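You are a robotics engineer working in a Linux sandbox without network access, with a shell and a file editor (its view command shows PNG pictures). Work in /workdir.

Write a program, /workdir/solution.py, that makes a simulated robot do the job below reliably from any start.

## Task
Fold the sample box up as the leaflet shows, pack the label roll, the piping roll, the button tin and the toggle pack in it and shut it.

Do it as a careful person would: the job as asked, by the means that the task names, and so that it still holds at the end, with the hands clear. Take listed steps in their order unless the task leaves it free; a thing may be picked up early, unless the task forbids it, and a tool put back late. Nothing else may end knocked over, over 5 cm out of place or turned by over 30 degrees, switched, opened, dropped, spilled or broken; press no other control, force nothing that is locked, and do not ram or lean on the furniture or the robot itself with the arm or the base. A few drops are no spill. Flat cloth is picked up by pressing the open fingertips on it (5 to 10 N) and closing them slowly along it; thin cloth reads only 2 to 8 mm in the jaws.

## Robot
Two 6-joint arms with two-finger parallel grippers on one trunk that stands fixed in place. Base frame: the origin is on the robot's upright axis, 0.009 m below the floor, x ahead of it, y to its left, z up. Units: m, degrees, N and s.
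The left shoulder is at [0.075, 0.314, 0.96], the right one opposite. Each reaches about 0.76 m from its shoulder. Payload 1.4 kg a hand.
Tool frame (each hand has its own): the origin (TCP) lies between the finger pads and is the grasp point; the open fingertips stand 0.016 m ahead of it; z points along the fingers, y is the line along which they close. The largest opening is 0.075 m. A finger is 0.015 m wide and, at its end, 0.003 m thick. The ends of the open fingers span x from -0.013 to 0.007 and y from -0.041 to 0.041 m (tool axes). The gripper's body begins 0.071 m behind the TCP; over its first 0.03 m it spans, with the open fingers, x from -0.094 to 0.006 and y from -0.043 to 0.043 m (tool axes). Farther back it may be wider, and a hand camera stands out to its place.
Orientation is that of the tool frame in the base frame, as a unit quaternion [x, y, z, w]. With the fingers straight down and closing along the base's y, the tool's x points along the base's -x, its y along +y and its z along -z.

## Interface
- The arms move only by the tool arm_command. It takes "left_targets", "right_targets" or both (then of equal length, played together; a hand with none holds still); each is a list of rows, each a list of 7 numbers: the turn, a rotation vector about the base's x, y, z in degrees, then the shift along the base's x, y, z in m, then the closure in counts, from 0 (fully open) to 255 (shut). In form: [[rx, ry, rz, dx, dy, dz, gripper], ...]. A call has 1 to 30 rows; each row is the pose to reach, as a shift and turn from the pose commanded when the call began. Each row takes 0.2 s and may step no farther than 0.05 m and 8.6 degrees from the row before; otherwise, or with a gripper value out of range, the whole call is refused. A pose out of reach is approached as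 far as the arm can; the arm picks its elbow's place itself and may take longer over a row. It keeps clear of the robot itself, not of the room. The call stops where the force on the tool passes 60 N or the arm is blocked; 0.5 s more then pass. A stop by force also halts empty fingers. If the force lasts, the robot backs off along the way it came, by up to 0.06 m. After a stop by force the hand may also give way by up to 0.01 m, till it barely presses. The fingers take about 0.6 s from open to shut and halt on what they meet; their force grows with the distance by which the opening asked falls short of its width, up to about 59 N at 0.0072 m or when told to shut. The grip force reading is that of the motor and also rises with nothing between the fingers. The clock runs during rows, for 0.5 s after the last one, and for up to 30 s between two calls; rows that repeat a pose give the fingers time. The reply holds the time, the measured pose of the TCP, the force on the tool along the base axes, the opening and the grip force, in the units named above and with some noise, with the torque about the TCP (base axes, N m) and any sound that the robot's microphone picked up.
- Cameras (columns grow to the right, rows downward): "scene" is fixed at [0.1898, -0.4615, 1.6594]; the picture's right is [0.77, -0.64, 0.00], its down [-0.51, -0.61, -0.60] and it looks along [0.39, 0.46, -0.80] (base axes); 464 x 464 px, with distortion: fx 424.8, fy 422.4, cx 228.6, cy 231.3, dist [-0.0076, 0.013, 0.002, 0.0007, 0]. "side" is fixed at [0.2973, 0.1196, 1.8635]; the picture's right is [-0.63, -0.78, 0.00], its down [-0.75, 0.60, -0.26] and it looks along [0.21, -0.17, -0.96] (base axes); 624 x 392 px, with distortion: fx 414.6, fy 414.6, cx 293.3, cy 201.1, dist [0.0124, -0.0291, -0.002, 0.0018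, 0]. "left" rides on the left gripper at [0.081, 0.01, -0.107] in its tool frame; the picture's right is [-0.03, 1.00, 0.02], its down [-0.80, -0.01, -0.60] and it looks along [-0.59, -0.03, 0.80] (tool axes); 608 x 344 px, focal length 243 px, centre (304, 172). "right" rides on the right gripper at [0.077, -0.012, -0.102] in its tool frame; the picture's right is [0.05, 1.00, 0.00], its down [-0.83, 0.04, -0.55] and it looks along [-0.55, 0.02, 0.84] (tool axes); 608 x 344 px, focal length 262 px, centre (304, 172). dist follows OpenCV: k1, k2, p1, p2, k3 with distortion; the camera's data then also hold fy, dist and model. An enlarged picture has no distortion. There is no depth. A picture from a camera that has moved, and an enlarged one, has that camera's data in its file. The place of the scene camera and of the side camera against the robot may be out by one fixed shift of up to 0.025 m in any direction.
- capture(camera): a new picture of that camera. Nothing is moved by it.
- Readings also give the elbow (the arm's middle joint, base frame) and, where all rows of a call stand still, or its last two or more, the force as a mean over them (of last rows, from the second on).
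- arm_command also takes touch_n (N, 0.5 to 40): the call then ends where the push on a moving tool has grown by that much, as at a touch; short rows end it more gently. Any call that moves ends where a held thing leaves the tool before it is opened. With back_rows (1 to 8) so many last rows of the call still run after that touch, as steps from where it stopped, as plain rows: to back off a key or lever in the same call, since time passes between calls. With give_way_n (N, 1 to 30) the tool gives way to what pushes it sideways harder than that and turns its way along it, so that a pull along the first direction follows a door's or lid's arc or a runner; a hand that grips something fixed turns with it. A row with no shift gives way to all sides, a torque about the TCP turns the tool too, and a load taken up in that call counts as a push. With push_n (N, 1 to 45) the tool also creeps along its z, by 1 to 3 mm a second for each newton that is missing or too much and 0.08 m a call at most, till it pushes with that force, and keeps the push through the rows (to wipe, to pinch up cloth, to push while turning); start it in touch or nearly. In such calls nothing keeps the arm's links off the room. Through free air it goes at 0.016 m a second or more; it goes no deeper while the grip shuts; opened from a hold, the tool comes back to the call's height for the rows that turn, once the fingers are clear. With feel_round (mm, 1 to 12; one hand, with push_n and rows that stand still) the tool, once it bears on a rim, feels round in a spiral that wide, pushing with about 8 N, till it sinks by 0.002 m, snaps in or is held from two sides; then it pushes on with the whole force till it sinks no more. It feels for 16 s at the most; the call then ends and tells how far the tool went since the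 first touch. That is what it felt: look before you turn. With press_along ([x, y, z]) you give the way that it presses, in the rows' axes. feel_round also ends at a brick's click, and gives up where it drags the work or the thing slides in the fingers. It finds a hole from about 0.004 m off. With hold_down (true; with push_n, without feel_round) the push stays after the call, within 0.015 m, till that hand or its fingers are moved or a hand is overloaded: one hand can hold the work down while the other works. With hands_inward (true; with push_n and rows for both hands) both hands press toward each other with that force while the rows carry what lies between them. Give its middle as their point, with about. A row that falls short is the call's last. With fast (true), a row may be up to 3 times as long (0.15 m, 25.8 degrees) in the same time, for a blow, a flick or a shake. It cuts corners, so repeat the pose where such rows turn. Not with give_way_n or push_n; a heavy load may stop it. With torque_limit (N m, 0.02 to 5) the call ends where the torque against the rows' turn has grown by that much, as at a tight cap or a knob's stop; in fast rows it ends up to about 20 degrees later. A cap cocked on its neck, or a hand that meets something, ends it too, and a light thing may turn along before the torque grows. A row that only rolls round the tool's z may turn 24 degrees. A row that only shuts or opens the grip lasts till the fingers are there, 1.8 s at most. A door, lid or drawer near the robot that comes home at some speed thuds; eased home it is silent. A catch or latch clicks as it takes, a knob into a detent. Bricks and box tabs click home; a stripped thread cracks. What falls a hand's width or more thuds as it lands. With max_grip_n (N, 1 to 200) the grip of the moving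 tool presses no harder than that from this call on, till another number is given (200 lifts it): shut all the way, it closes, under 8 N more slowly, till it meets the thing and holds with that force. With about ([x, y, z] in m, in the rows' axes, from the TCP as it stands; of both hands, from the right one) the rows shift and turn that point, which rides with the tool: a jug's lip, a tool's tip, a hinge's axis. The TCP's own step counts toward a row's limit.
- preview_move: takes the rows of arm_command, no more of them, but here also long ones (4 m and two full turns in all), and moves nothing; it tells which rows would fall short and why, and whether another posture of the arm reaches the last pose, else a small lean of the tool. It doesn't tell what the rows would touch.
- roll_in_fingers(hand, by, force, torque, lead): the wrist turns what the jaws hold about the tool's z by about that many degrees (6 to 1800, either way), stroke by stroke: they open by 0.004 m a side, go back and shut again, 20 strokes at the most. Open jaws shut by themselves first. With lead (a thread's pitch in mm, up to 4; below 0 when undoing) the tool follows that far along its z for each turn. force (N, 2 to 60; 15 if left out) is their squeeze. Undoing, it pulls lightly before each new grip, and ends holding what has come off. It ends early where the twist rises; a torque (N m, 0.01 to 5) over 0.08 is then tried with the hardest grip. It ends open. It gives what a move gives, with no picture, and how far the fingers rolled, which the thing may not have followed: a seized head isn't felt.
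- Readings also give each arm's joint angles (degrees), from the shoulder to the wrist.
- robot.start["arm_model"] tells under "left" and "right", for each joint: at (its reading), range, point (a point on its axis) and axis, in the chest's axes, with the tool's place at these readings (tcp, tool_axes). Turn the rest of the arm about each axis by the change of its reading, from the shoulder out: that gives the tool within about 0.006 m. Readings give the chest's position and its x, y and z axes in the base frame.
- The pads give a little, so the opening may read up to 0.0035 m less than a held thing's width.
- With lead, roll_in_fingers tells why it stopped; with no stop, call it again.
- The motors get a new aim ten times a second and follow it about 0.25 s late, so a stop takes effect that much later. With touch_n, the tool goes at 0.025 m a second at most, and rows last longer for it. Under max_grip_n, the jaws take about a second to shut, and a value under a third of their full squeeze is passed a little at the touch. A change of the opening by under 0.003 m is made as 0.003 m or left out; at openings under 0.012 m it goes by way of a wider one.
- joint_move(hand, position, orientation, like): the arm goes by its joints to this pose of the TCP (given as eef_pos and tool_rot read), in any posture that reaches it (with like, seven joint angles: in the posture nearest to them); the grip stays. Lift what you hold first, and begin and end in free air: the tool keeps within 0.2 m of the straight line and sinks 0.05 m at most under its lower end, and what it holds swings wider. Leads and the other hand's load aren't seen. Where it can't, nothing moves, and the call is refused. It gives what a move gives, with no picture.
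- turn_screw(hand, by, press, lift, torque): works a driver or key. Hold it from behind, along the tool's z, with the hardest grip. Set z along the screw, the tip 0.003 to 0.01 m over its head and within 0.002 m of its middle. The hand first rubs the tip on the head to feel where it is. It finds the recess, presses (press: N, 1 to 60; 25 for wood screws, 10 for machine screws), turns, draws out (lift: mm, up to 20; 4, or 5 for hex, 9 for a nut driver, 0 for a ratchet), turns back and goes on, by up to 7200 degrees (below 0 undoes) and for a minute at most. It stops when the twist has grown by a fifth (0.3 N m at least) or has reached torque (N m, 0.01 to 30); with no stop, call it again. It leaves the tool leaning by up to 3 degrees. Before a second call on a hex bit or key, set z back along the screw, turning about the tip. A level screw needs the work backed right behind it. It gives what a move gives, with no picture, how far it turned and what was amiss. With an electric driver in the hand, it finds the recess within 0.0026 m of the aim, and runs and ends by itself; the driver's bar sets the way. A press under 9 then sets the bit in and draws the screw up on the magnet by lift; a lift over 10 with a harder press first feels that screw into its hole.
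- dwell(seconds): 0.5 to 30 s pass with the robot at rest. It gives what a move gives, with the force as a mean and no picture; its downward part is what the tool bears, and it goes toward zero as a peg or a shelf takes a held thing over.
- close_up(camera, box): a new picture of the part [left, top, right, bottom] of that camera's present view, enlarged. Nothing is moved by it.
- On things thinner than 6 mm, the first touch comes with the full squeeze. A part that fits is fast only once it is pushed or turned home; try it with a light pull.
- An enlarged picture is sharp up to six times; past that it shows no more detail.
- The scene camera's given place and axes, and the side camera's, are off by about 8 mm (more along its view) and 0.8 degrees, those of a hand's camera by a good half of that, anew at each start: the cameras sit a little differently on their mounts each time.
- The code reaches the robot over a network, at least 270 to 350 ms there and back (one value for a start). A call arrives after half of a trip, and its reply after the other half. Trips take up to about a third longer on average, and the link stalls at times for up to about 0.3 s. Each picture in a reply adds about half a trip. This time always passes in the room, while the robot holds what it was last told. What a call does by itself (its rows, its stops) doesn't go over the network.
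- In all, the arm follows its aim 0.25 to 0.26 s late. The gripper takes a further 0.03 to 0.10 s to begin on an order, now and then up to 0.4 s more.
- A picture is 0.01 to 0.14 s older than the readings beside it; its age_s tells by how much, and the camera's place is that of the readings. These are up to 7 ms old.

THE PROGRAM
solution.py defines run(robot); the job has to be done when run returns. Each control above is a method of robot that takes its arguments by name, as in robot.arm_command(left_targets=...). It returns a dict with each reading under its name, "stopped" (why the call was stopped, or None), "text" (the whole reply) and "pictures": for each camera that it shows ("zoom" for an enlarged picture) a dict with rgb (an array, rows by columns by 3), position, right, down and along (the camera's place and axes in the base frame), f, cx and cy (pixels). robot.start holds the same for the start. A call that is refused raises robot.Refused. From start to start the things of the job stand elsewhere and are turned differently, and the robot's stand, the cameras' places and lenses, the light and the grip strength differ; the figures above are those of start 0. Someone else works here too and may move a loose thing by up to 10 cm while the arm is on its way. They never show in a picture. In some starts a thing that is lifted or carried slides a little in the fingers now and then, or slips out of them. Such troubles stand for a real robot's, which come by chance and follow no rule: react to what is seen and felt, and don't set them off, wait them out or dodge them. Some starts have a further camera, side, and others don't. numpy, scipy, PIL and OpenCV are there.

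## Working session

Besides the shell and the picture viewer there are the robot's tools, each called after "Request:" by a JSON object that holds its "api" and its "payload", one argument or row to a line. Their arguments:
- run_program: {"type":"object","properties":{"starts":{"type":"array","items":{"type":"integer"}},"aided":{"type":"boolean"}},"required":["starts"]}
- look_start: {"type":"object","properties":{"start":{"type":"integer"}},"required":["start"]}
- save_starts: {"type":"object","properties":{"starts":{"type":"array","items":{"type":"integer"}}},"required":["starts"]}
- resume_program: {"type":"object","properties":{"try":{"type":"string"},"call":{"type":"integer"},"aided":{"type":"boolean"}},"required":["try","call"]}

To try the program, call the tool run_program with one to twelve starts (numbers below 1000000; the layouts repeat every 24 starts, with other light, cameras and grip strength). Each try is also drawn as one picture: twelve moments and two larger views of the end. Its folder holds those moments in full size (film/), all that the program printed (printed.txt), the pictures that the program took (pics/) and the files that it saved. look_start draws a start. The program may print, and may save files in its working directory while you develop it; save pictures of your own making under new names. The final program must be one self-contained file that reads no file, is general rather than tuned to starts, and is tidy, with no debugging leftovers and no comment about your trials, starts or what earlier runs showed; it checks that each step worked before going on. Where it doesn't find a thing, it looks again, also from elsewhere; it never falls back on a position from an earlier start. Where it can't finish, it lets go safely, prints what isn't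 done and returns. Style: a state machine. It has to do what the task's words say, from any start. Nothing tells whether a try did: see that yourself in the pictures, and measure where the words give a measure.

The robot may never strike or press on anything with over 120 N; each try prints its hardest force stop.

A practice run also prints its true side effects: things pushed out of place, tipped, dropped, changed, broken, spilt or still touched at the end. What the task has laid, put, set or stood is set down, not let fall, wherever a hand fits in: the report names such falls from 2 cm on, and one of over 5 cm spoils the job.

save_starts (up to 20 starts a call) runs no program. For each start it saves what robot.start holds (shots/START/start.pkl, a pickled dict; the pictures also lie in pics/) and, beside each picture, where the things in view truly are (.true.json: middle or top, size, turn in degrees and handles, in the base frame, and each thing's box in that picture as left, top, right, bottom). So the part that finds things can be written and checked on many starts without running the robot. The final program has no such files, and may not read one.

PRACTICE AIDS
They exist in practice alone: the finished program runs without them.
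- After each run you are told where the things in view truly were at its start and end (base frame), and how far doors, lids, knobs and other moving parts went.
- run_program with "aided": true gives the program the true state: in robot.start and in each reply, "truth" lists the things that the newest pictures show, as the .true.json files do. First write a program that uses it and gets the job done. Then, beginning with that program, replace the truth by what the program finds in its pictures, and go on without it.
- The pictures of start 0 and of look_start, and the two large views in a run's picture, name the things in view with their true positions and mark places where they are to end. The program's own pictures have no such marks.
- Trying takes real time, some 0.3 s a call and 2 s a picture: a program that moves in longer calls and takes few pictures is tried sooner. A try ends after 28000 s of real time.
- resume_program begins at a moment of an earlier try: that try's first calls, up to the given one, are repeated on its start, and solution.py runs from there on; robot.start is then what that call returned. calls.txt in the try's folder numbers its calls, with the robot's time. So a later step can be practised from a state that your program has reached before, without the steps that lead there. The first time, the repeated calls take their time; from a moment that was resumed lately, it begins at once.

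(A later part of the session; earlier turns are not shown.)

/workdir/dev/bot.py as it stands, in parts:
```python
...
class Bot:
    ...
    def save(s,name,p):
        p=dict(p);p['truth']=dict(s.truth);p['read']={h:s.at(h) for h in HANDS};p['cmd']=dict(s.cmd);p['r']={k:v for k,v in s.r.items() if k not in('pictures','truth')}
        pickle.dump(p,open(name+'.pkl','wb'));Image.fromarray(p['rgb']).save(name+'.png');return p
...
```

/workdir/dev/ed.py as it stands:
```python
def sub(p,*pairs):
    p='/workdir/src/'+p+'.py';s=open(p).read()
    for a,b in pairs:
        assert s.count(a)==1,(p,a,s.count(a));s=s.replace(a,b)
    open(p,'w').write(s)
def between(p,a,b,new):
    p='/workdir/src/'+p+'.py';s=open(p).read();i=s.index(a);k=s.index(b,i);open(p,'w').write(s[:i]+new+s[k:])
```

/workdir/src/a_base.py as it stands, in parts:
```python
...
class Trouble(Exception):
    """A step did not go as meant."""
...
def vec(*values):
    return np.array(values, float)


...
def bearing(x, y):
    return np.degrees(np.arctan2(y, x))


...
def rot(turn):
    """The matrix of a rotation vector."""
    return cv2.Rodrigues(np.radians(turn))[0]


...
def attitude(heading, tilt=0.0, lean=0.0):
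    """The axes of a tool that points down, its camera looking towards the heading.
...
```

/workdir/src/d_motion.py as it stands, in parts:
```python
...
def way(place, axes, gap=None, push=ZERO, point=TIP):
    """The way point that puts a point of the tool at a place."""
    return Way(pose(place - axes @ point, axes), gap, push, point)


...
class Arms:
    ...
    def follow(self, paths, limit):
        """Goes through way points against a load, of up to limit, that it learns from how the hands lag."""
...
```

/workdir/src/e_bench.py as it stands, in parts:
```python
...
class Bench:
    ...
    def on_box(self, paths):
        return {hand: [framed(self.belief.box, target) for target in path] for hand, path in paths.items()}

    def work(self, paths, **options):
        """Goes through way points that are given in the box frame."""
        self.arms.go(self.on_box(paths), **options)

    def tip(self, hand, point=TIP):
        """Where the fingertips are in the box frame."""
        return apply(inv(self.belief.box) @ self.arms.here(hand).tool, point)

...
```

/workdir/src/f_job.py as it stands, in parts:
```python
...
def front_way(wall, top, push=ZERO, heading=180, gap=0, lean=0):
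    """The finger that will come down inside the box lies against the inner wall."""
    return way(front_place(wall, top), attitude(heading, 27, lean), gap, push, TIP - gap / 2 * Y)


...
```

```bash
cd /workdir; sed -n '218,282p' runs/136_start4023/calls.txt | awk '{printf "%s:%.1f%s ", $1, $2-p, substr($4,1,1); p=$2}'; echo; cat src/z_dev.py | head -112; cat build
```

```text
218:691.6c 219:3.1a 220:6.9a 221:4.3a 222:1.4a 223:1.5a 224:1.4a 225:1.3a 226:1.4a 227:1.2a 228:1.5a 229:4.6a 230:3.3a 231:2.0a 232:1.5a 233:1.9a 234:1.5a 235:1.9a 236:1.3a 237:3.2a 238:3.2a 239:2.8a 240:4.5a 241:1.6a 242:1.4a 243:1.6a 244:1.2a 245:1.3a 246:1.2a 247:2.4a 248:1.5a 249:1.4a 250:1.2a 251:3.4a 252:1.3a 253:2.6a 254:1.2a 255:1.9a 256:4.2a 257:3.7a 258:2.5a 259:1.1j 260:1.0j 261:1.2a 262:1.3a 263:1.2a 264:1.0a 265:1.2a 266:1.3a 267:1.2a 268:1.2a 269:1.3a 270:1.4a 271:3.3a 272:2.0a 273:1.3a 274:1.2a 275:1.0a 276:2.1a 277:4.3a 278:1.0a 279:2.0a 280:4.1a 281:3.0a 282:0.4c 
import sys,pickle,time
from PIL import Image
np.set_printoptions(precision=1,suppress=True,linewidth=220)
class D: q=0;n=0;truth={};seen={};last={};job=None;clock=0
def short(n): return ''.join(w[0] for w in n.split())
def note(r):
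    D.seen={t['name'].replace('sample box ','').replace('lid flap','flap').replace('lid wing','wing'):t for t in r.get('truth',[])};D.truth.update(D.seen);D.clock=r.get('clock',D.clock)
def true_box():
    T=D.seen if 'sample box' in D.seen else D.truth
    if 'sample box' not in T: return None
    a=[(0,0)];b=[T['sample box']['centre'][:2]]
    for n in('left side','right side','front wall','back wall'):
        if n in T: a.append(PANELS[n].hinge[:2]);b.append(T[n]['pivot'][:2])
    a=np.array(a)@[1,1j];b=np.array(b)@[1,1j]*1000;k=np.sum((b-b.mean())*np.conj(a-a.mean()))+3000*np.exp(1j*np.radians(T['sample box']['yaw']));k/=abs(k);c=b.mean()-k*a.mean()
    return vec(c.real,c.imag,T['sample box']['centre'][2]*1000,np.degrees(np.angle(k)))
def changes():
    out=[]
    for n,t in sorted(D.seen.items()):
        if 'now' in t and abs(t['now']-D.last.get(n,0))>1.4: out.append('%s=%.0f'%(short(n),t['now']));D.last[n]=t['now']
    b=true_box()
    if b is not None:
        b=np.r_[b,D.truth['sample box'].get('tilt',0)]
        if abs(b-D.last.get('box',0)).max()>1.9: out.append('box%s'%np.round(b).astype(int));D.last['box']=b
    return ' '.join(out)
def where():
    f=sys._getframe(2)
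    while f and (not isinstance(f.f_locals.get('self'),Bench) or f.f_code.co_name=='work'): f=f.f_back
    return '%s:%d'%(f.f_code.co_name,f.f_lineno-f.f_code.co_firstlineno) if f else ''
_call=Arms.call
def call(self,control,**k):
    D.n+=1;r=_call(self,control,**k);note(r)
    if control=='capture':
        p=r['pictures'][k['camera']]
        pickle.dump(dict(p=p,hand=k['camera'],tool=self.read(k['camera']) if k['camera'] in SIDE else None,gap={h:self.gap(h) for h in SIDE},truth=D.truth,box=true_box(),mean=self.belief.mean,cov=self.belief.cov),open('%03d.pkl'%D.n,'wb'));Image.fromarray(p['rgb']).save('%03d.png'%D.n);return r
    ex=[l[:170] for l in r['text'].split('\n') if not l.startswith(('left_','right_','chest','clock','left joints','right joints','stops so far','stopped'))]
    hs=[]
    for h in SIDE:
        if h+'_targets' in k:
            B=self.belief.box;pt=self.aim[h].point.copy();pt[1]=np.sign(pt[1])*self.gap(h)/2;p=apply(inv(B)@self.here(h).tool,pt)
            if where()[:9]=='tip_front' and pt[1]>5: hs.append(str(np.round(apply(inv(B)@self.here(h).tool,pt*[1,-1,1])).astype(int)))
            if p[2]<100: hs.append('%s%s g%.0f/%.0f'%(h[0],np.round(p).astype(int),self.gap(h),r[h+'_finger_force'])+(' F%s'%np.round(B[:3,:3].T@self.aim[h].push).astype(int) if norm(self.aim[h].push)>.5 else ''))
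    print(D.n,where(),*hs,'|',changes(),*([str(r['stopped']).replace('stopped in ','').replace('the held thing ','')[:70]] if r['stopped'] else []),*ex,file=D.log)
    return r
Arms.call=call
_refine=OutlineFit.refine
def refine(self,s):
    r=_refine(self,s);D.q=max(D.q,r[0]);return r
OutlineFit.refine=refine
_see=Belief.see_box
def see(self,view,search=False):
    D.q=0;t=time.process_time();tip=lambda:apply(inv(self.box)@self.true_pose(view.hand,view.tool),TIP);a=tip();ok=_see(self,view,search);b=true_box()
    e=['%s%+.0f'%(short(n),self.angle(n)-D.seen[n]['now']) for n in FOLDS if n in D.seen and abs(self.angle(n)-D.seen[n]['now'])>2.5]
    if b is None: e=['%s=%.0f'%(short(n),self.angle(n)) for n in FOLDS if abs(self.angle(n)-D.last.get(n,0))>2];D.last.update({n:self.angle(n) for n in FOLDS if abs(self.angle(n)-D.last.get(n,0))>2})
    print(D.n,'SEE' if ok else 'MISS',view.hand[0],'search'*search,'q%.2f'%D.q,'moved',np.round(tip()-a).astype(int),'err' if b is not None else 'box',np.round(self.mean[:4] if b is None else wrap(self.mean[:4]-b)).astype(int),*e,file=D.log);return ok
Belief.see_box=see
_tips=Belief.see_fingertips
def tips(self,view,gap):
    ok=_tips(self,view,gap);print(D.n,'TIPS',ok,self.mean[self.mount[view.hand]],file=D.log);return ok
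Belief.see_fingertips=tips
_sight=sight
def sight(b,views,thing,*a):
    r=_sight(b,views,thing,*a);t=D.truth.get(thing);print(D.n,'SIGHT',thing,'%.2f'%r.likeness,r.place,'' if not t else r.place-1000*vec(*t['centre'][:2]),file=D.log);return r
_bring=Bench.bring
def bring(self,needs,usual):
    r=_bring(self,needs,usual);print(D.n,'BRING',r,self.belief.mean[[0,1,3]].round(),*[h[0]+str([int(self.ease(h,t,self.belief.box)) for t in ts]).replace(' ','') for h,ts in needs.items() if h in SIDE],'all %.0f'%self.ease_of(needs),'crowd %.0f'%self.crowding(self.belief.mean[[0,1,3]]),file=D.log);return r
Bench.bring=bring
_crease=Job.crease
def crease(self,hand,stance,furthest):
    f=stance[0];a=self.belief.angle(f);print(D.n,'STROKE',hand,*stance,'%.0f'%a,file=D.log);_crease(self,hand,stance,furthest)
    D.idle=0 if self.belief.angle(f)>max(a+2,8) else getattr(D,'idle',0)+1
    if D.idle>=CFG.get('idle',4): raise KeyError('no progress')
Job.crease=crease
def plain(o):
    if isinstance(o,(Job,Belief,Arms,Desk)): return ('obj',type(o).__name__,{k:plain(v) for k,v in o.__dict__.items() if k!='robot' and not(k=='belief' and isinstance(o,Arms))})
    if isinstance(o,(Way,Sighting)): return ('nt',type(o).__name__,list(o))
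    if type(o) is dict: return {k:plain(v) for k,v in o.items()}
    return o
def rich(o):
    if type(o) is tuple and len(o)==3 and type(o[0]) is str and o[0]=='obj': r=object.__new__(globals()[o[1]]);r.__dict__.update(rich(o[2]));return r
    if type(o) is tuple and len(o)==3 and type(o[0]) is str and o[0]=='nt': return globals()[o[1]](*o[2])
    if type(o) is dict: return {k:rich(v) for k,v in o.items()}
    return o
def run(robot):
    import traceback
    D.log=open('log.txt','w',1);cfg=dict(CFG);state=cfg.get('state','survey');job=Job(robot)
    if robot.start['clock']>0:
        j,state,D.n,D.truth,D.last=min((pickle.load(open('/workdir/runs/'+f,'rb')) for f in cfg['resume'].split()),key=lambda s:abs(rich(s[0]).arms.reply['clock']-robot.start['clock'])+1000*sum(norm(vec(*rich(s[0]).arms.reply[h+'_eef_pos'])-robot.start[h+'_eef_pos']) for h in SIDE if h+'_eef_pos' in robot.start));j=rich(j);job.arms.__dict__.update(j.__dict__.pop('arms').__dict__);job.__dict__.update(j.__dict__);job.arms.belief=job.belief;job.arms.reply=robot.start;state=cfg.get('state',state)
    note(robot.start);D.job=job;fails=0;count=Counter();upset=cfg.get('upset',False)
    for tick in range(cfg.get('ticks',150)):
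        pickle.dump((plain(job),state,D.n,D.truth,D.last),open('state%d'%D.n,'wb'));print('==',state,D.n,'t%.0f'%D.clock,file=D.log)
        count[state]+=1
        if state is None or state==cfg.get('until') or count[state]>{'shut':6,'raise_back':8,'pack':12}.get(state,40): break
        try:
            if upset: job.recover()
            upset=False;state=getattr(job,state)()
        except (Trouble,robot.Refused) as e:
            print('TROUBLE',e,file=D.log);fails+=1;upset=True
            if fails>cfg.get('fails',0): break
        except Exception: traceback.print_exc(file=D.log);break
    else: pickle.dump((plain(job),state,D.n,D.truth,D.last),open('state%d'%D.n,'wb'));print('== end',state,D.n,file=D.log)
    if state is None: job.let_go()
def snap(job,name,centre=ZERO):
    r=job.arms.robot;ims=[]
    for cam in('scene','side'):
        try: p=r.capture(camera=cam)['pictures'][cam]
        except Exception: continue
        d=apply(job.belief.box,centre)/1000-p['position'];u,v=[p['f']*(d@p[k])/(d@p['along'])+p[c] for k,c in(('right','cx'),('down','cy'))]
        ims.append(cv2.resize(r.close_up(camera=cam,box=[int(u-55),int(v-55),int(u+55),int(v+55)])['pictures']['zoom']['rgb'],(608,608)));D.n+=2
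    top=np.hstack((ims*2)[:2]);D.n+=2
    Image.fromarray(np.vstack([top,np.hstack([r.capture(camera=h)['pictures'][h]['rgb'] for h in SIDE])])).save(name+'.png')
#!/bin/sh
# ./build final | ./build "dict-args e.g. resume='054_start2/state26',ticks=3,until='x',fails=0,state='y'"
cd /workdir; cat src/[a-f]_*.py > solution.py; [ "$1" = final ] || { cat src/z_dev.py src/z_exp.py; echo "CFG=dict($1)"; } >> solution.py; python3 -m py_compile solution.py
```

```bash
cd /workdir; ./build "ticks=200,fails=0,idle=9,until='fold_wings'"
```

```text
(no output)
```

Request:
{"api": "run_program", "payload": {
  "starts": [4023],
  "aided": true
}}

```text
start 4023: the program ran to its end; ended at 783 s after 266 calls; force stops 0; side effects: none; picture: runs/137_start4023/film.png
truly, at the start (base frame, m): sample box middle [0.412, -0.092, 0.743], turned -107.0 degrees; label roll middle [0.37, 0.152, 0.751]; sample box inside top [0.413, -0.093, 0.745], turned -107.0 degrees; piping roll middle [0.351, -0.339, 0.751]; button tin middle [0.464, -0.282, 0.751], turned -98.0 degrees; toggle pack middle [0.433, 0.093, 0.751], turned 139.0 degrees; sample box left front ear middle [0.351, 0.041, 0.743], turned to -0.0 degrees (shut 90.0, open 0.0); sample box right side middle [0.379, -0.198, 0.743], turned to 0.0 degrees (shut 90.0, open 0.0); sample box right front ear middle [0.286, -0.169, 0.743], turned to -0.0 degrees (shut 90.0, open 0.0); sample box right back ear middle [0.47, -0.225, 0.743], turned to 0.0 degrees (shut 90.0, open 0.0); sample box left side middle [0.444, 0.013, 0.743], turned to 0.0 degrees (shut 90.0, open 0.0); sample box inner wall middle [0.27, -0.048, 0.743], turned to 0.0 degrees (shut 90.0, open 0.0); sample box wall top middle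 [0.295, -0.056, 0.743], turned to -0.0 degrees (shut 90.0, open 0.0); sample box front wall middle [0.321, -0.064, 0.743], turned to -0.0 degrees (shut 90.0, open 0.0); sample box back wall middle [0.503, -0.121, 0.743], turned to -0.0 degrees (shut 90.0, open 0.0); sample box right lid wing middle [0.562, -0.243, 0.743], turned to 0.0 degrees (shut 90.0, open 0.0)
truly, at the end (base frame, m): sample box middle [0.437, 0.026, 0.743], turned -99.0 degrees; label roll middle [0.371, 0.353, 0.751]; sample box inside top [0.439, 0.025, 0.745], turned -99.0 degrees; piping roll middle [0.351, -0.339, 0.751]; button tin middle [0.464, -0.282, 0.751], turned -98.0 degrees; toggle pack middle [0.472, 0.354, 0.751], turned -172.0 degrees; sample box wall top middle [0.37, 0.037, 0.791], turned to 84.2 degrees (shut 90.0, open 0.0); sample box right front ear middle [0.36, -0.02, 0.767], turned to 89.6 degrees (shut 90.0, open 0.0); sample box left side middle [0.451, 0.111, 0.767], turned to 88.9 degrees (shut 90.0, open 0.0); sample box left front ear middle [0.379, 0.094, 0.767], turned to 89.6 degrees (shut 90.0, open 0.0); sample box inner wall middle [0.373, 0.036, 0.768], turned to 94.9 degrees (shut 90.0, open 0.0); sample box front wall middle [0.366, 0.037, 0.767], turned to 89.4 degrees (shut 90.0, open 0.0); sample box right side middle [0.423, -0.06, 0.767], turned to 88.9 degrees (shut 90.0, open 0.0); sample box left back ear middle [0.514, 0.074, 0.767], turned to 89.6 degrees (shut 90.0, open 0.0); sample box right back ear middle [0.494, -0.045, 0.767], turned to 90.9 degrees (shut 90.0, open 0.0); sample box back wall middle [0.531, 0.01, 0.743], turned to -0.0 degrees (shut 90.0, open 0.0)
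truly, parts that move: sample box left front ear turns from 90 (shut) to 0 (open) degrees: -0 at the start, -0.8 to 148.8 on the way, 89.6 at the end; sample box right side turns from 90 (shut) to 0 (open) degrees: 0 at the start, 0 to 135.4 on the way, 88.9 at the end; sample box right front ear turns from 90 (shut) to 0 (open) degrees: -0 at the start, -2.1 to 148.4 on the way, 89.6 at the end; sample box right back ear turns from 90 (shut) to 0 (open) degrees: 0 at the start, -2.1 to 154.9 on the way, 90.9 at the end; sample box left side turns from 90 (shut) to 0 (open) degrees: 0 at the start, 0 to 134.6 on the way, 88.9 at the end; sample box inner wall turns from 90 (shut) to 0 (open) degrees: 0 at the start, 0 to 107.8 on the way, 94.9 at the end; sample box wall top turns from 90 (shut) to 0 (open) degrees: -0 at the start, -0 to 97.1 on the way, 84.2 at the end; sample box front wall turns from 90 (shut) to 0 (open) degrees: -0 at the start, -0 to 91.4 on the way, 89.4 at the end
```

```bash
cd /workdir; grep -E "tip_front|pinch_front" runs/137_start4023/log.txt | cut -c1-120 | sed 's/_front//; s/  */ /g' | head -40; cat > dev/peek.py <<'E'
import numpy as np,cv2
from PIL import Image
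def run(robot):
    s=robot.start;print(*[(h[0],np.round(1000*np.array(s[h+'_eef_pos'])).tolist(),s[h+'_finger_gap']) for h in('left','right') if h+'_eef_pos' in s])
    ims=[];T={}
    for cam in('scene','side'):
        try: r=robot.capture(camera=cam)
        except Exception: continue
        p=r['pictures'][cam];T.update({t['name']:t for t in r.get('truth',[])})
        d=np.array([.37,0,.77])-p['position'];u,v=[p['f']*(d@p[k])/(d@p['along'])+p[c] for k,c in(('right','cx'),('down','cy'))]
        ims.append(cv2.resize(robot.close_up(camera=cam,box=[int(u-55),int(v-55),int(u+55),int(v+55)])['pictures']['zoom']['rgb'],(344,344)))
    for h in('left','right'):
        r=robot.capture(camera=h);ims.append(r['pictures'][h]['rgb']);T.update({t['name']:t for t in r.get('truth',[])})
    print(*['%s=%.0f'%(n[11:],t['now']) for n,t in T.items() if 'now' in t and abs(t['now'])>1])
    Image.fromarray(np.hstack(ims)).save('peek.png')
E
cp dev/peek.py solution.py
```

```text
217 tip:8 r[ 50 -173 13] g0/38 F[0 1 0] | 
218 tip:10 r[ 47 -88 78] g0/39 F[0 2 0] | fw=76 iw=8 lfe=89 wt=9
219 tip:10 r[ 47 -67 79] g0/38 F[0 2 0] | fw=90 iw=5 rfe=91 wt=6
220 tip:15 r[ 47 -66 78] g0/39 F[ 0 2 -1] | 
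221 tip:15 r[ 47 -63 77] g0/39 F[ 0 3 -1] | iw=8 lfe=93 wt=10
222 tip:15 r[ 47 -59 76] g0/39 F[ 0 4 -1] | iw=10 lfe=102 rfe=94 wt=14
223 tip:15 r[ 47 -51 72] g0/38 F[ 0 5 -2] | lfe=109 rfe=96 wt=31
224 tip:15 r[ 42 -31 72] g0/39 F[ 0 5 -2] | iw=14 rfe=99 wt=49
225 tip:15 r[ 40 -30 72] g0/39 F[-1 4 -3] | rs=81
226 tip:16 r[ 39 -38 76] g0/38 F[ 0 1 -2] | iw=10 lfe=93 rfe=97
227 tip:20 r[ 39 -44 73] g0/39 F[ 0 1 -2] | iw=8 lfe=91 wt=45
228 tip:21 [ 99 -38 33] r[ 48 -47 68] g63/0 F[ 0 1 -2] | wt=47
229 tip:22 [ 90 -40 31] r[ 50 -47 67] g54/1 F[-1 1 -2] | rfe=90 rs=92 wt=49
230 tip:23 [ 89 -39 27] r[ 48 -46 62] g55/1 F[-2 1 -2] | iw=10 wt=58
231 tip:23 [ 89 -38 30] r[ 49 -44 59] g50/3 F[-4 2 -2] | wt=66 row 3 (right hand): left the tool; the commanded
232 tip:23 | 
233 tip:23 | 
234 tip:23 l[-88 28 21] g2/56 F[ 0 -2 -20] [ 88 -37 30] r[ 48 -43 59] g50/2 F[-4 2 -2] | 
235 tip:23 [ 88 -36 30] r[ 47 -42 53] g47/3 F[-5 2 -4] | iw=24 wt=70
236 tip:23 [ 87 -25 31] r[ 47 -31 49] g45/2 F[-5 2 -4] | iw=31 lfe=90 wt=72
237 tip:23 [ 86 -25 31] r[ 46 -31 48] g45/2 F[-5 2 -5] | 
238 pinch:3 r[ 45 -32 46] g58/0 F[ 0 0 -4] | fw=86 iw=26 rs=89 wt=86 box[437 26 743 -98 0]
239 pinch:4 r[ 49 -33 47] g0/39 F[ 0 0 -4] | wt=88
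240 pinch:7 r[ 54 -35 43] g60/0 F[ 0 0 -4] | wt=90
241 pinch:8 r[ 50 -35 43] g60/0 F[ 0 0 -4] | iw=24
242 pinch:9 r[ 49 -38 45] g60/0 F[ 0 0 -4] | fw=84
243 pinch:10 r[ 50 -39 42] g57/0 F[ 0 0 -4] | iw=28
244 pinch:10 r[ 47 -38 37] g57/0 F[-1 0 -5] | iw=35 wt=87
245 pinch:10 r[ 46 -39 32] g57/0 F[-1 0 -5] | fw=87 iw=40 wt=90
246 pinch:10 r[ 46 -39 32] g57/1 F[-1 0 -4] | 
247 pinch:10 r[ 46 -39 32] g57/1 F[-1 -1 -4] | wt=91
248 pinch:13 r[ 56 -43 8] g32/0 F[ 0 0 -8] | fw=88 iw=56 rs=90 wt=97
249 pinch:14 r[ 56 -47 8] g27/8 F[ 1 -1 -3] | iw=62 row 3 (right hand): left the tool; the commanded pose is now
250 pinch:14 | 
251 pinch:14 | 
252 pinch:14 l[-88 28 22] g2/55 F[ 0 -2 -20] r[ 56 -48 6] g27/8 F[ 1 -1 -3] | 
253 pinch:14 r[ 56 -49 6] g27/8 F[ 1 -2 -1] | 
254 pinch:14 r[ 56 -49 6] g27/8 F[-1 -2 -2] | 
255 pinch:15 r[ 55 -65 7] g9/8 F[ 0 0 -3] | fw=90 iw=108 rs=88 wt=72
256 pinch:16 r[ 55 -66 7] g8/56 F[ 0 0 -3] | 
```

Request:
{"api": "resume_program", "payload": {
  "try": "136_start4023",
  "call": 221,
  "aided": true
}}

```text
start 4023: the program ran to its end; ended at 709 s after 6 calls; force stops 0; side effects: trim box inner is still touched; trim box left side is still touched; picture: runs/138_start4023/film.png
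truly, at the start (base frame, m): sample box middle [0.412, -0.092, 0.743], turned -107.0 degrees; label roll middle [0.37, 0.152, 0.751]; sample box inside top [0.413, -0.093, 0.745], turned -107.0 degrees; piping roll middle [0.351, -0.339, 0.751]; button tin middle [0.464, -0.282, 0.751], turned -98.0 degrees; toggle pack middle [0.433, 0.093, 0.751], turned 139.0 degrees; sample box left front ear middle [0.351, 0.041, 0.743], turned to -0.0 degrees (shut 90.0, open 0.0); sample box right side middle [0.379, -0.198, 0.743], turned to 0.0 degrees (shut 90.0, open 0.0); sample box right front ear middle [0.286, -0.169, 0.743], turned to -0.0 degrees (shut 90.0, open 0.0); sample box right back ear middle [0.47, -0.225, 0.743], turned to 0.0 degrees (shut 90.0, open 0.0); sample box left side middle [0.444, 0.013, 0.743], turned to 0.0 degrees (shut 90.0, open 0.0); sample box inner wall middle [0.27, -0.048, 0.743], turned to 0.0 degrees (shut 90.0, open 0.0); sample box wall top middle [0.295, -0.056, 0.743], turned to -0.0 degrees (shut 90.0, open 0.0); sample box front wall middle [0.321, -0.064, 0.743], turned to -0.0 degrees (shut 90.0, open 0.0); sample box back wall middle [0.503, -0.121, 0.743], turned to -0.0 degrees (shut 90.0, open 0.0); sample box right lid wing middle [0.562, -0.243, 0.743], turned to 0.0 degrees (shut 90.0, open 0.0)
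truly, at the end (base frame, m): sample box middle [0.44, 0.022, 0.743], turned -98.0 degrees; label roll middle [0.369, 0.354, 0.751]; sample box inside top [0.442, 0.022, 0.745], turned -98.0 degrees; piping roll middle [0.351, -0.339, 0.751]; button tin middle [0.369, -0.26, 0.751], turned -98.0 degrees; toggle pack middle [0.472, 0.354, 0.751], turned -172.0 degrees; sample box left side middle [0.452, 0.108, 0.767], turned to 90.2 degrees (shut 90.0, open 0.0); sample box inner wall middle [0.375, 0.031, 0.82], turned to 5.2 degrees (shut 90.0, open 0.0); sample box left back ear middle [0.516, 0.073, 0.767], turned to 89.6 degrees (shut 90.0, open 0.0); sample box wall top middle [0.37, 0.032, 0.794], turned to 6.4 degrees (shut 90.0, open 0.0); sample box right front ear middle [0.364, -0.03, 0.772], turned to 90.9 degrees (shut 90.0, open 0.0); sample box front wall middle [0.369, 0.032, 0.767], turned to 90.5 degrees (shut 90.0, open 0.0); sample box right side middle [0.428, -0.068, 0.767], turned to 78.9 degrees (shut 90.0, open 0.0); sample box back wall middle [0.534, 0.01, 0.743], turned to 0.0 degrees (shut 90.0, open 0.0); sample box right back ear middle [0.499, -0.051, 0.771], turned to 89.6 degrees (shut 90.0, open 0.0); sample box left lid wing middle [0.64, 0.096, 0.743], turned to 0.1 degrees (shut 90.0, open 0.0)
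truly, parts that move: sample box left front ear turns from 90 (shut) to 0 (open) degrees: -0 at the start, -1.1 to 149.4 on the way, 90 at the end; sample box right side turns from 90 (shut) to 0 (open) degrees: 0 at the start, 0 to 136.2 on the way, 78.9 at the end; sample box right front ear turns from 90 (shut) to 0 (open) degrees: -0 at the start, -3.6 to 148 on the way, 90.9 at the end; sample box right back ear turns from 90 (shut) to 0 (open) degrees: 0 at the start, -3.6 to 152.5 on the way, 89.6 at the end; sample box left side turns from 90 (shut) to 0 (open) degrees: 0 at the start, 0 to 134.8 on the way, 90.2 at the end; sample box inner wall turns from 90 (shut) to 0 (open) degrees: 0 at the start, 0 to 7.6 on the way, 5.2 at the end; sample box wall top turns from 90 (shut) to 0 (open) degrees: -0 at the start, -0 to 8.5 on the way, 6.4 at the end; sample box front wall turns from 90 (shut) to 0 (open) degrees: -0 at the start, -0 to 90.5 on the way, 90.5 at the end
('l', [476.0, 101.0, 772.0], 0.0022) ('r', [364.0, -10.0, 838.0], 0.0)
left side=90 inner wall=5 left back ear=90 wall top=6 right front ear=91 front wall=90 left front ear=90 right side=79 right back ear=90
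```

Request:
{"api": "resume_program", "payload": {
  "try": "136_start4023",
  "call": 229,
  "aided": true
}}

```text
start 4023: the program ran to its end; ended at 723 s after 6 calls; force stops 0; side effects: trim box left side is still touched; picture: runs/139_start4023/film.png
truly, at the start (base frame, m): sample box middle [0.412, -0.092, 0.743], turned -107.0 degrees; label roll middle [0.37, 0.152, 0.751]; sample box inside top [0.413, -0.093, 0.745], turned -107.0 degrees; piping roll middle [0.351, -0.339, 0.751]; button tin middle [0.464, -0.282, 0.751], turned -98.0 degrees; toggle pack middle [0.433, 0.093, 0.751], turned 139.0 degrees; sample box left front ear middle [0.351, 0.041, 0.743], turned to -0.0 degrees (shut 90.0, open 0.0); sample box right side middle [0.379, -0.198, 0.743], turned to 0.0 degrees (shut 90.0, open 0.0); sample box right front ear middle [0.286, -0.169, 0.743], turned to -0.0 degrees (shut 90.0, open 0.0); sample box right back ear middle [0.47, -0.225, 0.743], turned to 0.0 degrees (shut 90.0, open 0.0); sample box left side middle [0.444, 0.013, 0.743], turned to 0.0 degrees (shut 90.0, open 0.0); sample box inner wall middle [0.27, -0.048, 0.743], turned to 0.0 degrees (shut 90.0, open 0.0); sample box wall top middle [0.295, -0.056, 0.743], turned to -0.0 degrees (shut 90.0, open 0.0); sample box front wall middle [0.321, -0.064, 0.743], turned to -0.0 degrees (shut 90.0, open 0.0); sample box back wall middle [0.503, -0.121, 0.743], turned to -0.0 degrees (shut 90.0, open 0.0); sample box right lid wing middle [0.562, -0.243, 0.743], turned to 0.0 degrees (shut 90.0, open 0.0)
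truly, at the end (base frame, m): sample box middle [0.44, 0.023, 0.743], turned -98.0 degrees; sample box inside top [0.442, 0.023, 0.745], turned -98.0 degrees; piping roll middle [0.351, -0.339, 0.751]; button tin middle [0.369, -0.26, 0.751], turned -98.0 degrees; toggle pack middle [0.472, 0.354, 0.751], turned -172.0 degrees; sample box left side middle [0.451, 0.109, 0.767], turned to 90.2 degrees (shut 90.0, open 0.0); sample box left back ear middle [0.516, 0.073, 0.767], turned to 89.6 degrees (shut 90.0, open 0.0); sample box right front ear middle [0.363, -0.029, 0.771], turned to 87.1 degrees (shut 90.0, open 0.0); sample box inner wall middle [0.33, 0.038, 0.808], turned to -0.7 degrees (shut 90.0, open 0.0); sample box wall top middle [0.339, 0.036, 0.783], turned to 20.3 degrees (shut 90.0, open 0.0); sample box front wall middle [0.354, 0.034, 0.762], turned to 51.4 degrees (shut 90.0, open 0.0); sample box right side middle [0.428, -0.067, 0.767], turned to 80.5 degrees (shut 90.0, open 0.0); sample box left front ear middle [0.379, 0.089, 0.767], turned to 87.5 degrees (shut 90.0, open 0.0); sample box back wall middle [0.534, 0.01, 0.743], turned to 0.0 degrees (shut 90.0, open 0.0); sample box right back ear middle [0.499, -0.05, 0.771], turned to 89.6 degrees (shut 90.0, open 0.0); sample box left lid wing middle [0.64, 0.097, 0.743], turned to 0.1 degrees (shut 90.0, open 0.0)
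truly, parts that move: sample box left front ear turns from 90 (shut) to 0 (open) degrees: -0 at the start, -0 to 109.7 on the way, 87.5 at the end; sample box right side turns from 90 (shut) to 0 (open) degrees: 0 at the start, 0 to 81 on the way, 80.5 at the end; sample box right front ear turns from 90 (shut) to 0 (open) degrees: -0 at the start, -0 to 99.6 on the way, 87.1 at the end; sample box right back ear turns from 90 (shut) to 0 (open) degrees: 0 at the start, 0 to 89.6 on the way, 89.6 at the end; sample box left side turns from 90 (shut) to 0 (open) degrees: 0 at the start, 0 to 90.2 on the way, 90.2 at the end; sample box inner wall turns from 90 (shut) to 0 (open) degrees: 0 at the start, -0.7 to 13.5 on the way, -0.7 at the end; sample box wall top turns from 90 (shut) to 0 (open) degrees: -0 at the start, -0 to 49.9 on the way, 20.3 at the end; sample box front wall turns from 90 (shut) to 0 (open) degrees: -0 at the start, -0 to 91.4 on the way, 51.4 at the end
('l', [476.0, 102.0, 772.0], 0.0022) ('r', [379.0, -9.0, 824.0], 0.0)
left side=90 left back ear=90 right front ear=87 wall top=20 front wall=51 right side=80 left front ear=88 right back ear=90
```

```bash
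cd /workdir && ./build final; cat > /tmp/t1.py <<'E'
import glob,re,sys
for f in sorted(sum((glob.glob('/workdir/runs/%s_*/log.txt'%n) for n in sys.argv[1:]),[])):
    out=[];st={}
    for l in open(f):
        st.update(re.findall(r' (fw|iw|wt|rs)=(-?\d+)',l))
        m=re.match(r'\d+ tip_front:(\d+) r\[ *(-?\d+) +(-?\d+) +(-?\d+)\] g0\S+(?: F\[ *-?\d+ +(-?\d+) +(-?\d+))?',l)
        if m and int(m[4])>55 and int(m[3])>-64: out.append('%s,%s F%s/%s w%s+%s'%(m[3],m[4],m[5],m[6],st.get('wt'),st.get('iw')))
    if out: print(f[14:-8].replace('_start',':'),' | '.join(out[-7:-1]))
E
python3 /tmp/t1.py 110 116 117 127 129
```

```text
110:0 -63,80 F2/0 w7+6 | -61,79 F2/0 w10+7 | -56,77 F2/-2 w14+11 | -44,70 F3/-4 w38+11 | -41,66 F2/-4 w48+11 | -40,65 F2/-5 w50+11
110:2 -60,75 F3/-1 w15+11 | -49,68 F4/-3 w41+11 | -45,63 F4/-4 w54+11 | -45,64 F4/-4 w54+11
110:31 -58,77 F3/-2 w17+12 | -48,70 F3/-3 w40+12 | -44,66 F4/-4 w51+12 | -43,64 F4/-5 w57+12
110:4 -59,69 F4/-1 w16+10 | -54,66 F5/-2 w32+10 | -49,63 F6/-3 w47+10
110:5 -63,73 F2/-1 w12+8 | -56,70 F4/-2 w24+11 | -48,63 F5/-4 w50+11 | -48,64 F5/-4 w50+11
110:6 -63,73 F3/0 w13+9 | -56,70 F4/-2 w25+11 | -49,64 F5/-4 w50+11 | -48,64 F5/-4 w50+11
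116:25 -63,72 F2/-1 w11+7 | -58,70 F4/-1 w17+11 | -49,64 F5/-3 w44+11 | -48,62 F5/-3 w48+11
116:27 -57,76 F3/-2 w18+12 | -46,68 F3/-4 w44+12 | -45,65 F3/-4 w50+12 | -44,65 F3/-4 w50+12
116:28 -61,72 F2/-1 w12+8 | -55,69 F3/-2 w24+11 | -49,65 F4/-3 w40+11 | -48,64 F5/-4 w44+11
116:33 -59,75 F3/-1 w16+11 | -50,69 F3/-3 w36+11 | -47,66 F4/-4 w46+11 | -45,65 F4/-5 w48+11
116:55 -58,77 F2/-1 w17+12 | -49,71 F3/-3 w38+12 | -44,64 F4/-4 w55+12 | -44,64 F4/-4 w55+12
117:24 -62,79 F2/0 w11+8 | -57,78 F2/-2 w16+12 | -45,69 F3/-4 w44+12 | -43,67 F3/-4 w50+12 | -43,66 F3/-5 w50+12
117:26 -63,74 F3/-1 w12+8 | -56,70 F4/-3 w30+11 | -49,63 F5/-5 w52+11 | -48,63 F5/-4 w52+11
117:29 -62,74 F3/-1 w12+8 | -55,70 F4/-3 w26+11 | -49,65 F5/-4 w44+11 | -49,65 F5/-4 w44+11
117:30 -60,70 F4/-1 w16+10 | -52,65 F5/-3 w39+10 | -48,64 F6/-4 w47+10
117:32 -61,74 F2/-1 w13+9 | -54,70 F3/-2 w27+11 | -49,67 F4/-3 w40+11 | -46,64 F5/-5 w50+11
117:34 -45,63 F0/0 w4+2 | -45,67 F1/-2 w4+2 | -59,75 F3/-1 w16+9 | -53,71 F4/-3 w28+11 | -44,63 F5/-4 w59+11 | -36,67 F5/-4 w60+11
117:35 -61,73 F3/-1 w13+9 | -55,69 F3/-2 w26+11 | -50,65 F4/-3 w40+11 | -48,64 F5/-4 w45+11
```

```bash
cd /workdir && python3 - <<'E'
import sys; sys.path[:0]=['dev']
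from ed import sub
sub('f_job',
("""        for height in (78, 83, 86):
            level = [vec(46, y, height - drop) for y, drop in ((-60, 0), (-54, 0), (-48, 1), (-44, 5))]
            tipping = [way(place, attitude(180, 27), 0) for place in level] + [front_way(90, 62)] * 2
            arms.follow(self.on_box({"right": tipping}), 7)
""","""        for reach in (30, 35, 38):
            self.push_top(reach)
"""),
("""    def pinch_front(self):
""",'''    def push_top(self, reach):
        """Pushes on the inner wall, this far above the upright front wall, harder by degrees and always square."""
        crease, lean = vec(46, -73, 49), 0
        for press in np.arange(3, 7.5, 0.6):
            axes = rot(-(lean + 6) * X)
            self.work({"right": [way(crease + reach * axes @ Z, attitude(180, 27), 0, press * axes @ Y)]}, step=6)
            _, inward, up = self.tip("right") - crease
            lean = bearing(up, inward)
            if lean > 85 or np.hypot(inward, up) > 46:
                raise Trouble("the finger slides off the inner wall")
            if lean > 57:
                return

    def pinch_front(self):
'''))
E
grep "^==" runs/137_start4023/log.txt | tail -3; grep -n "^def silhouette" -A10 src/b_box.py
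```

```text
== fold_front 199 t638
== fold_front 209 t664
== fold_wings 266 t783
112:def silhouette(view, poses, shrink=1):
113-    """The mask that the panels, posed in the camera's frame, cover in the picture."""
114-    mask = np.zeros(view.card[::shrink, ::shrink].shape, np.uint8)
115-    for frame, panel in zip(poses, PANELS.values()):
116-        corners = view.pixels(apply(frame, panel.outline)) / shrink
117-        cv2.fillPoly(mask, [np.round(8 * corners).astype(np.int32)], 1, shift=3)
118-    return mask > 0
119-
120-
121-def edge_points(poses, chosen, places=EDGE_PLACE):
122-    frames = poses[EDGE_PANEL[chosen]]
```

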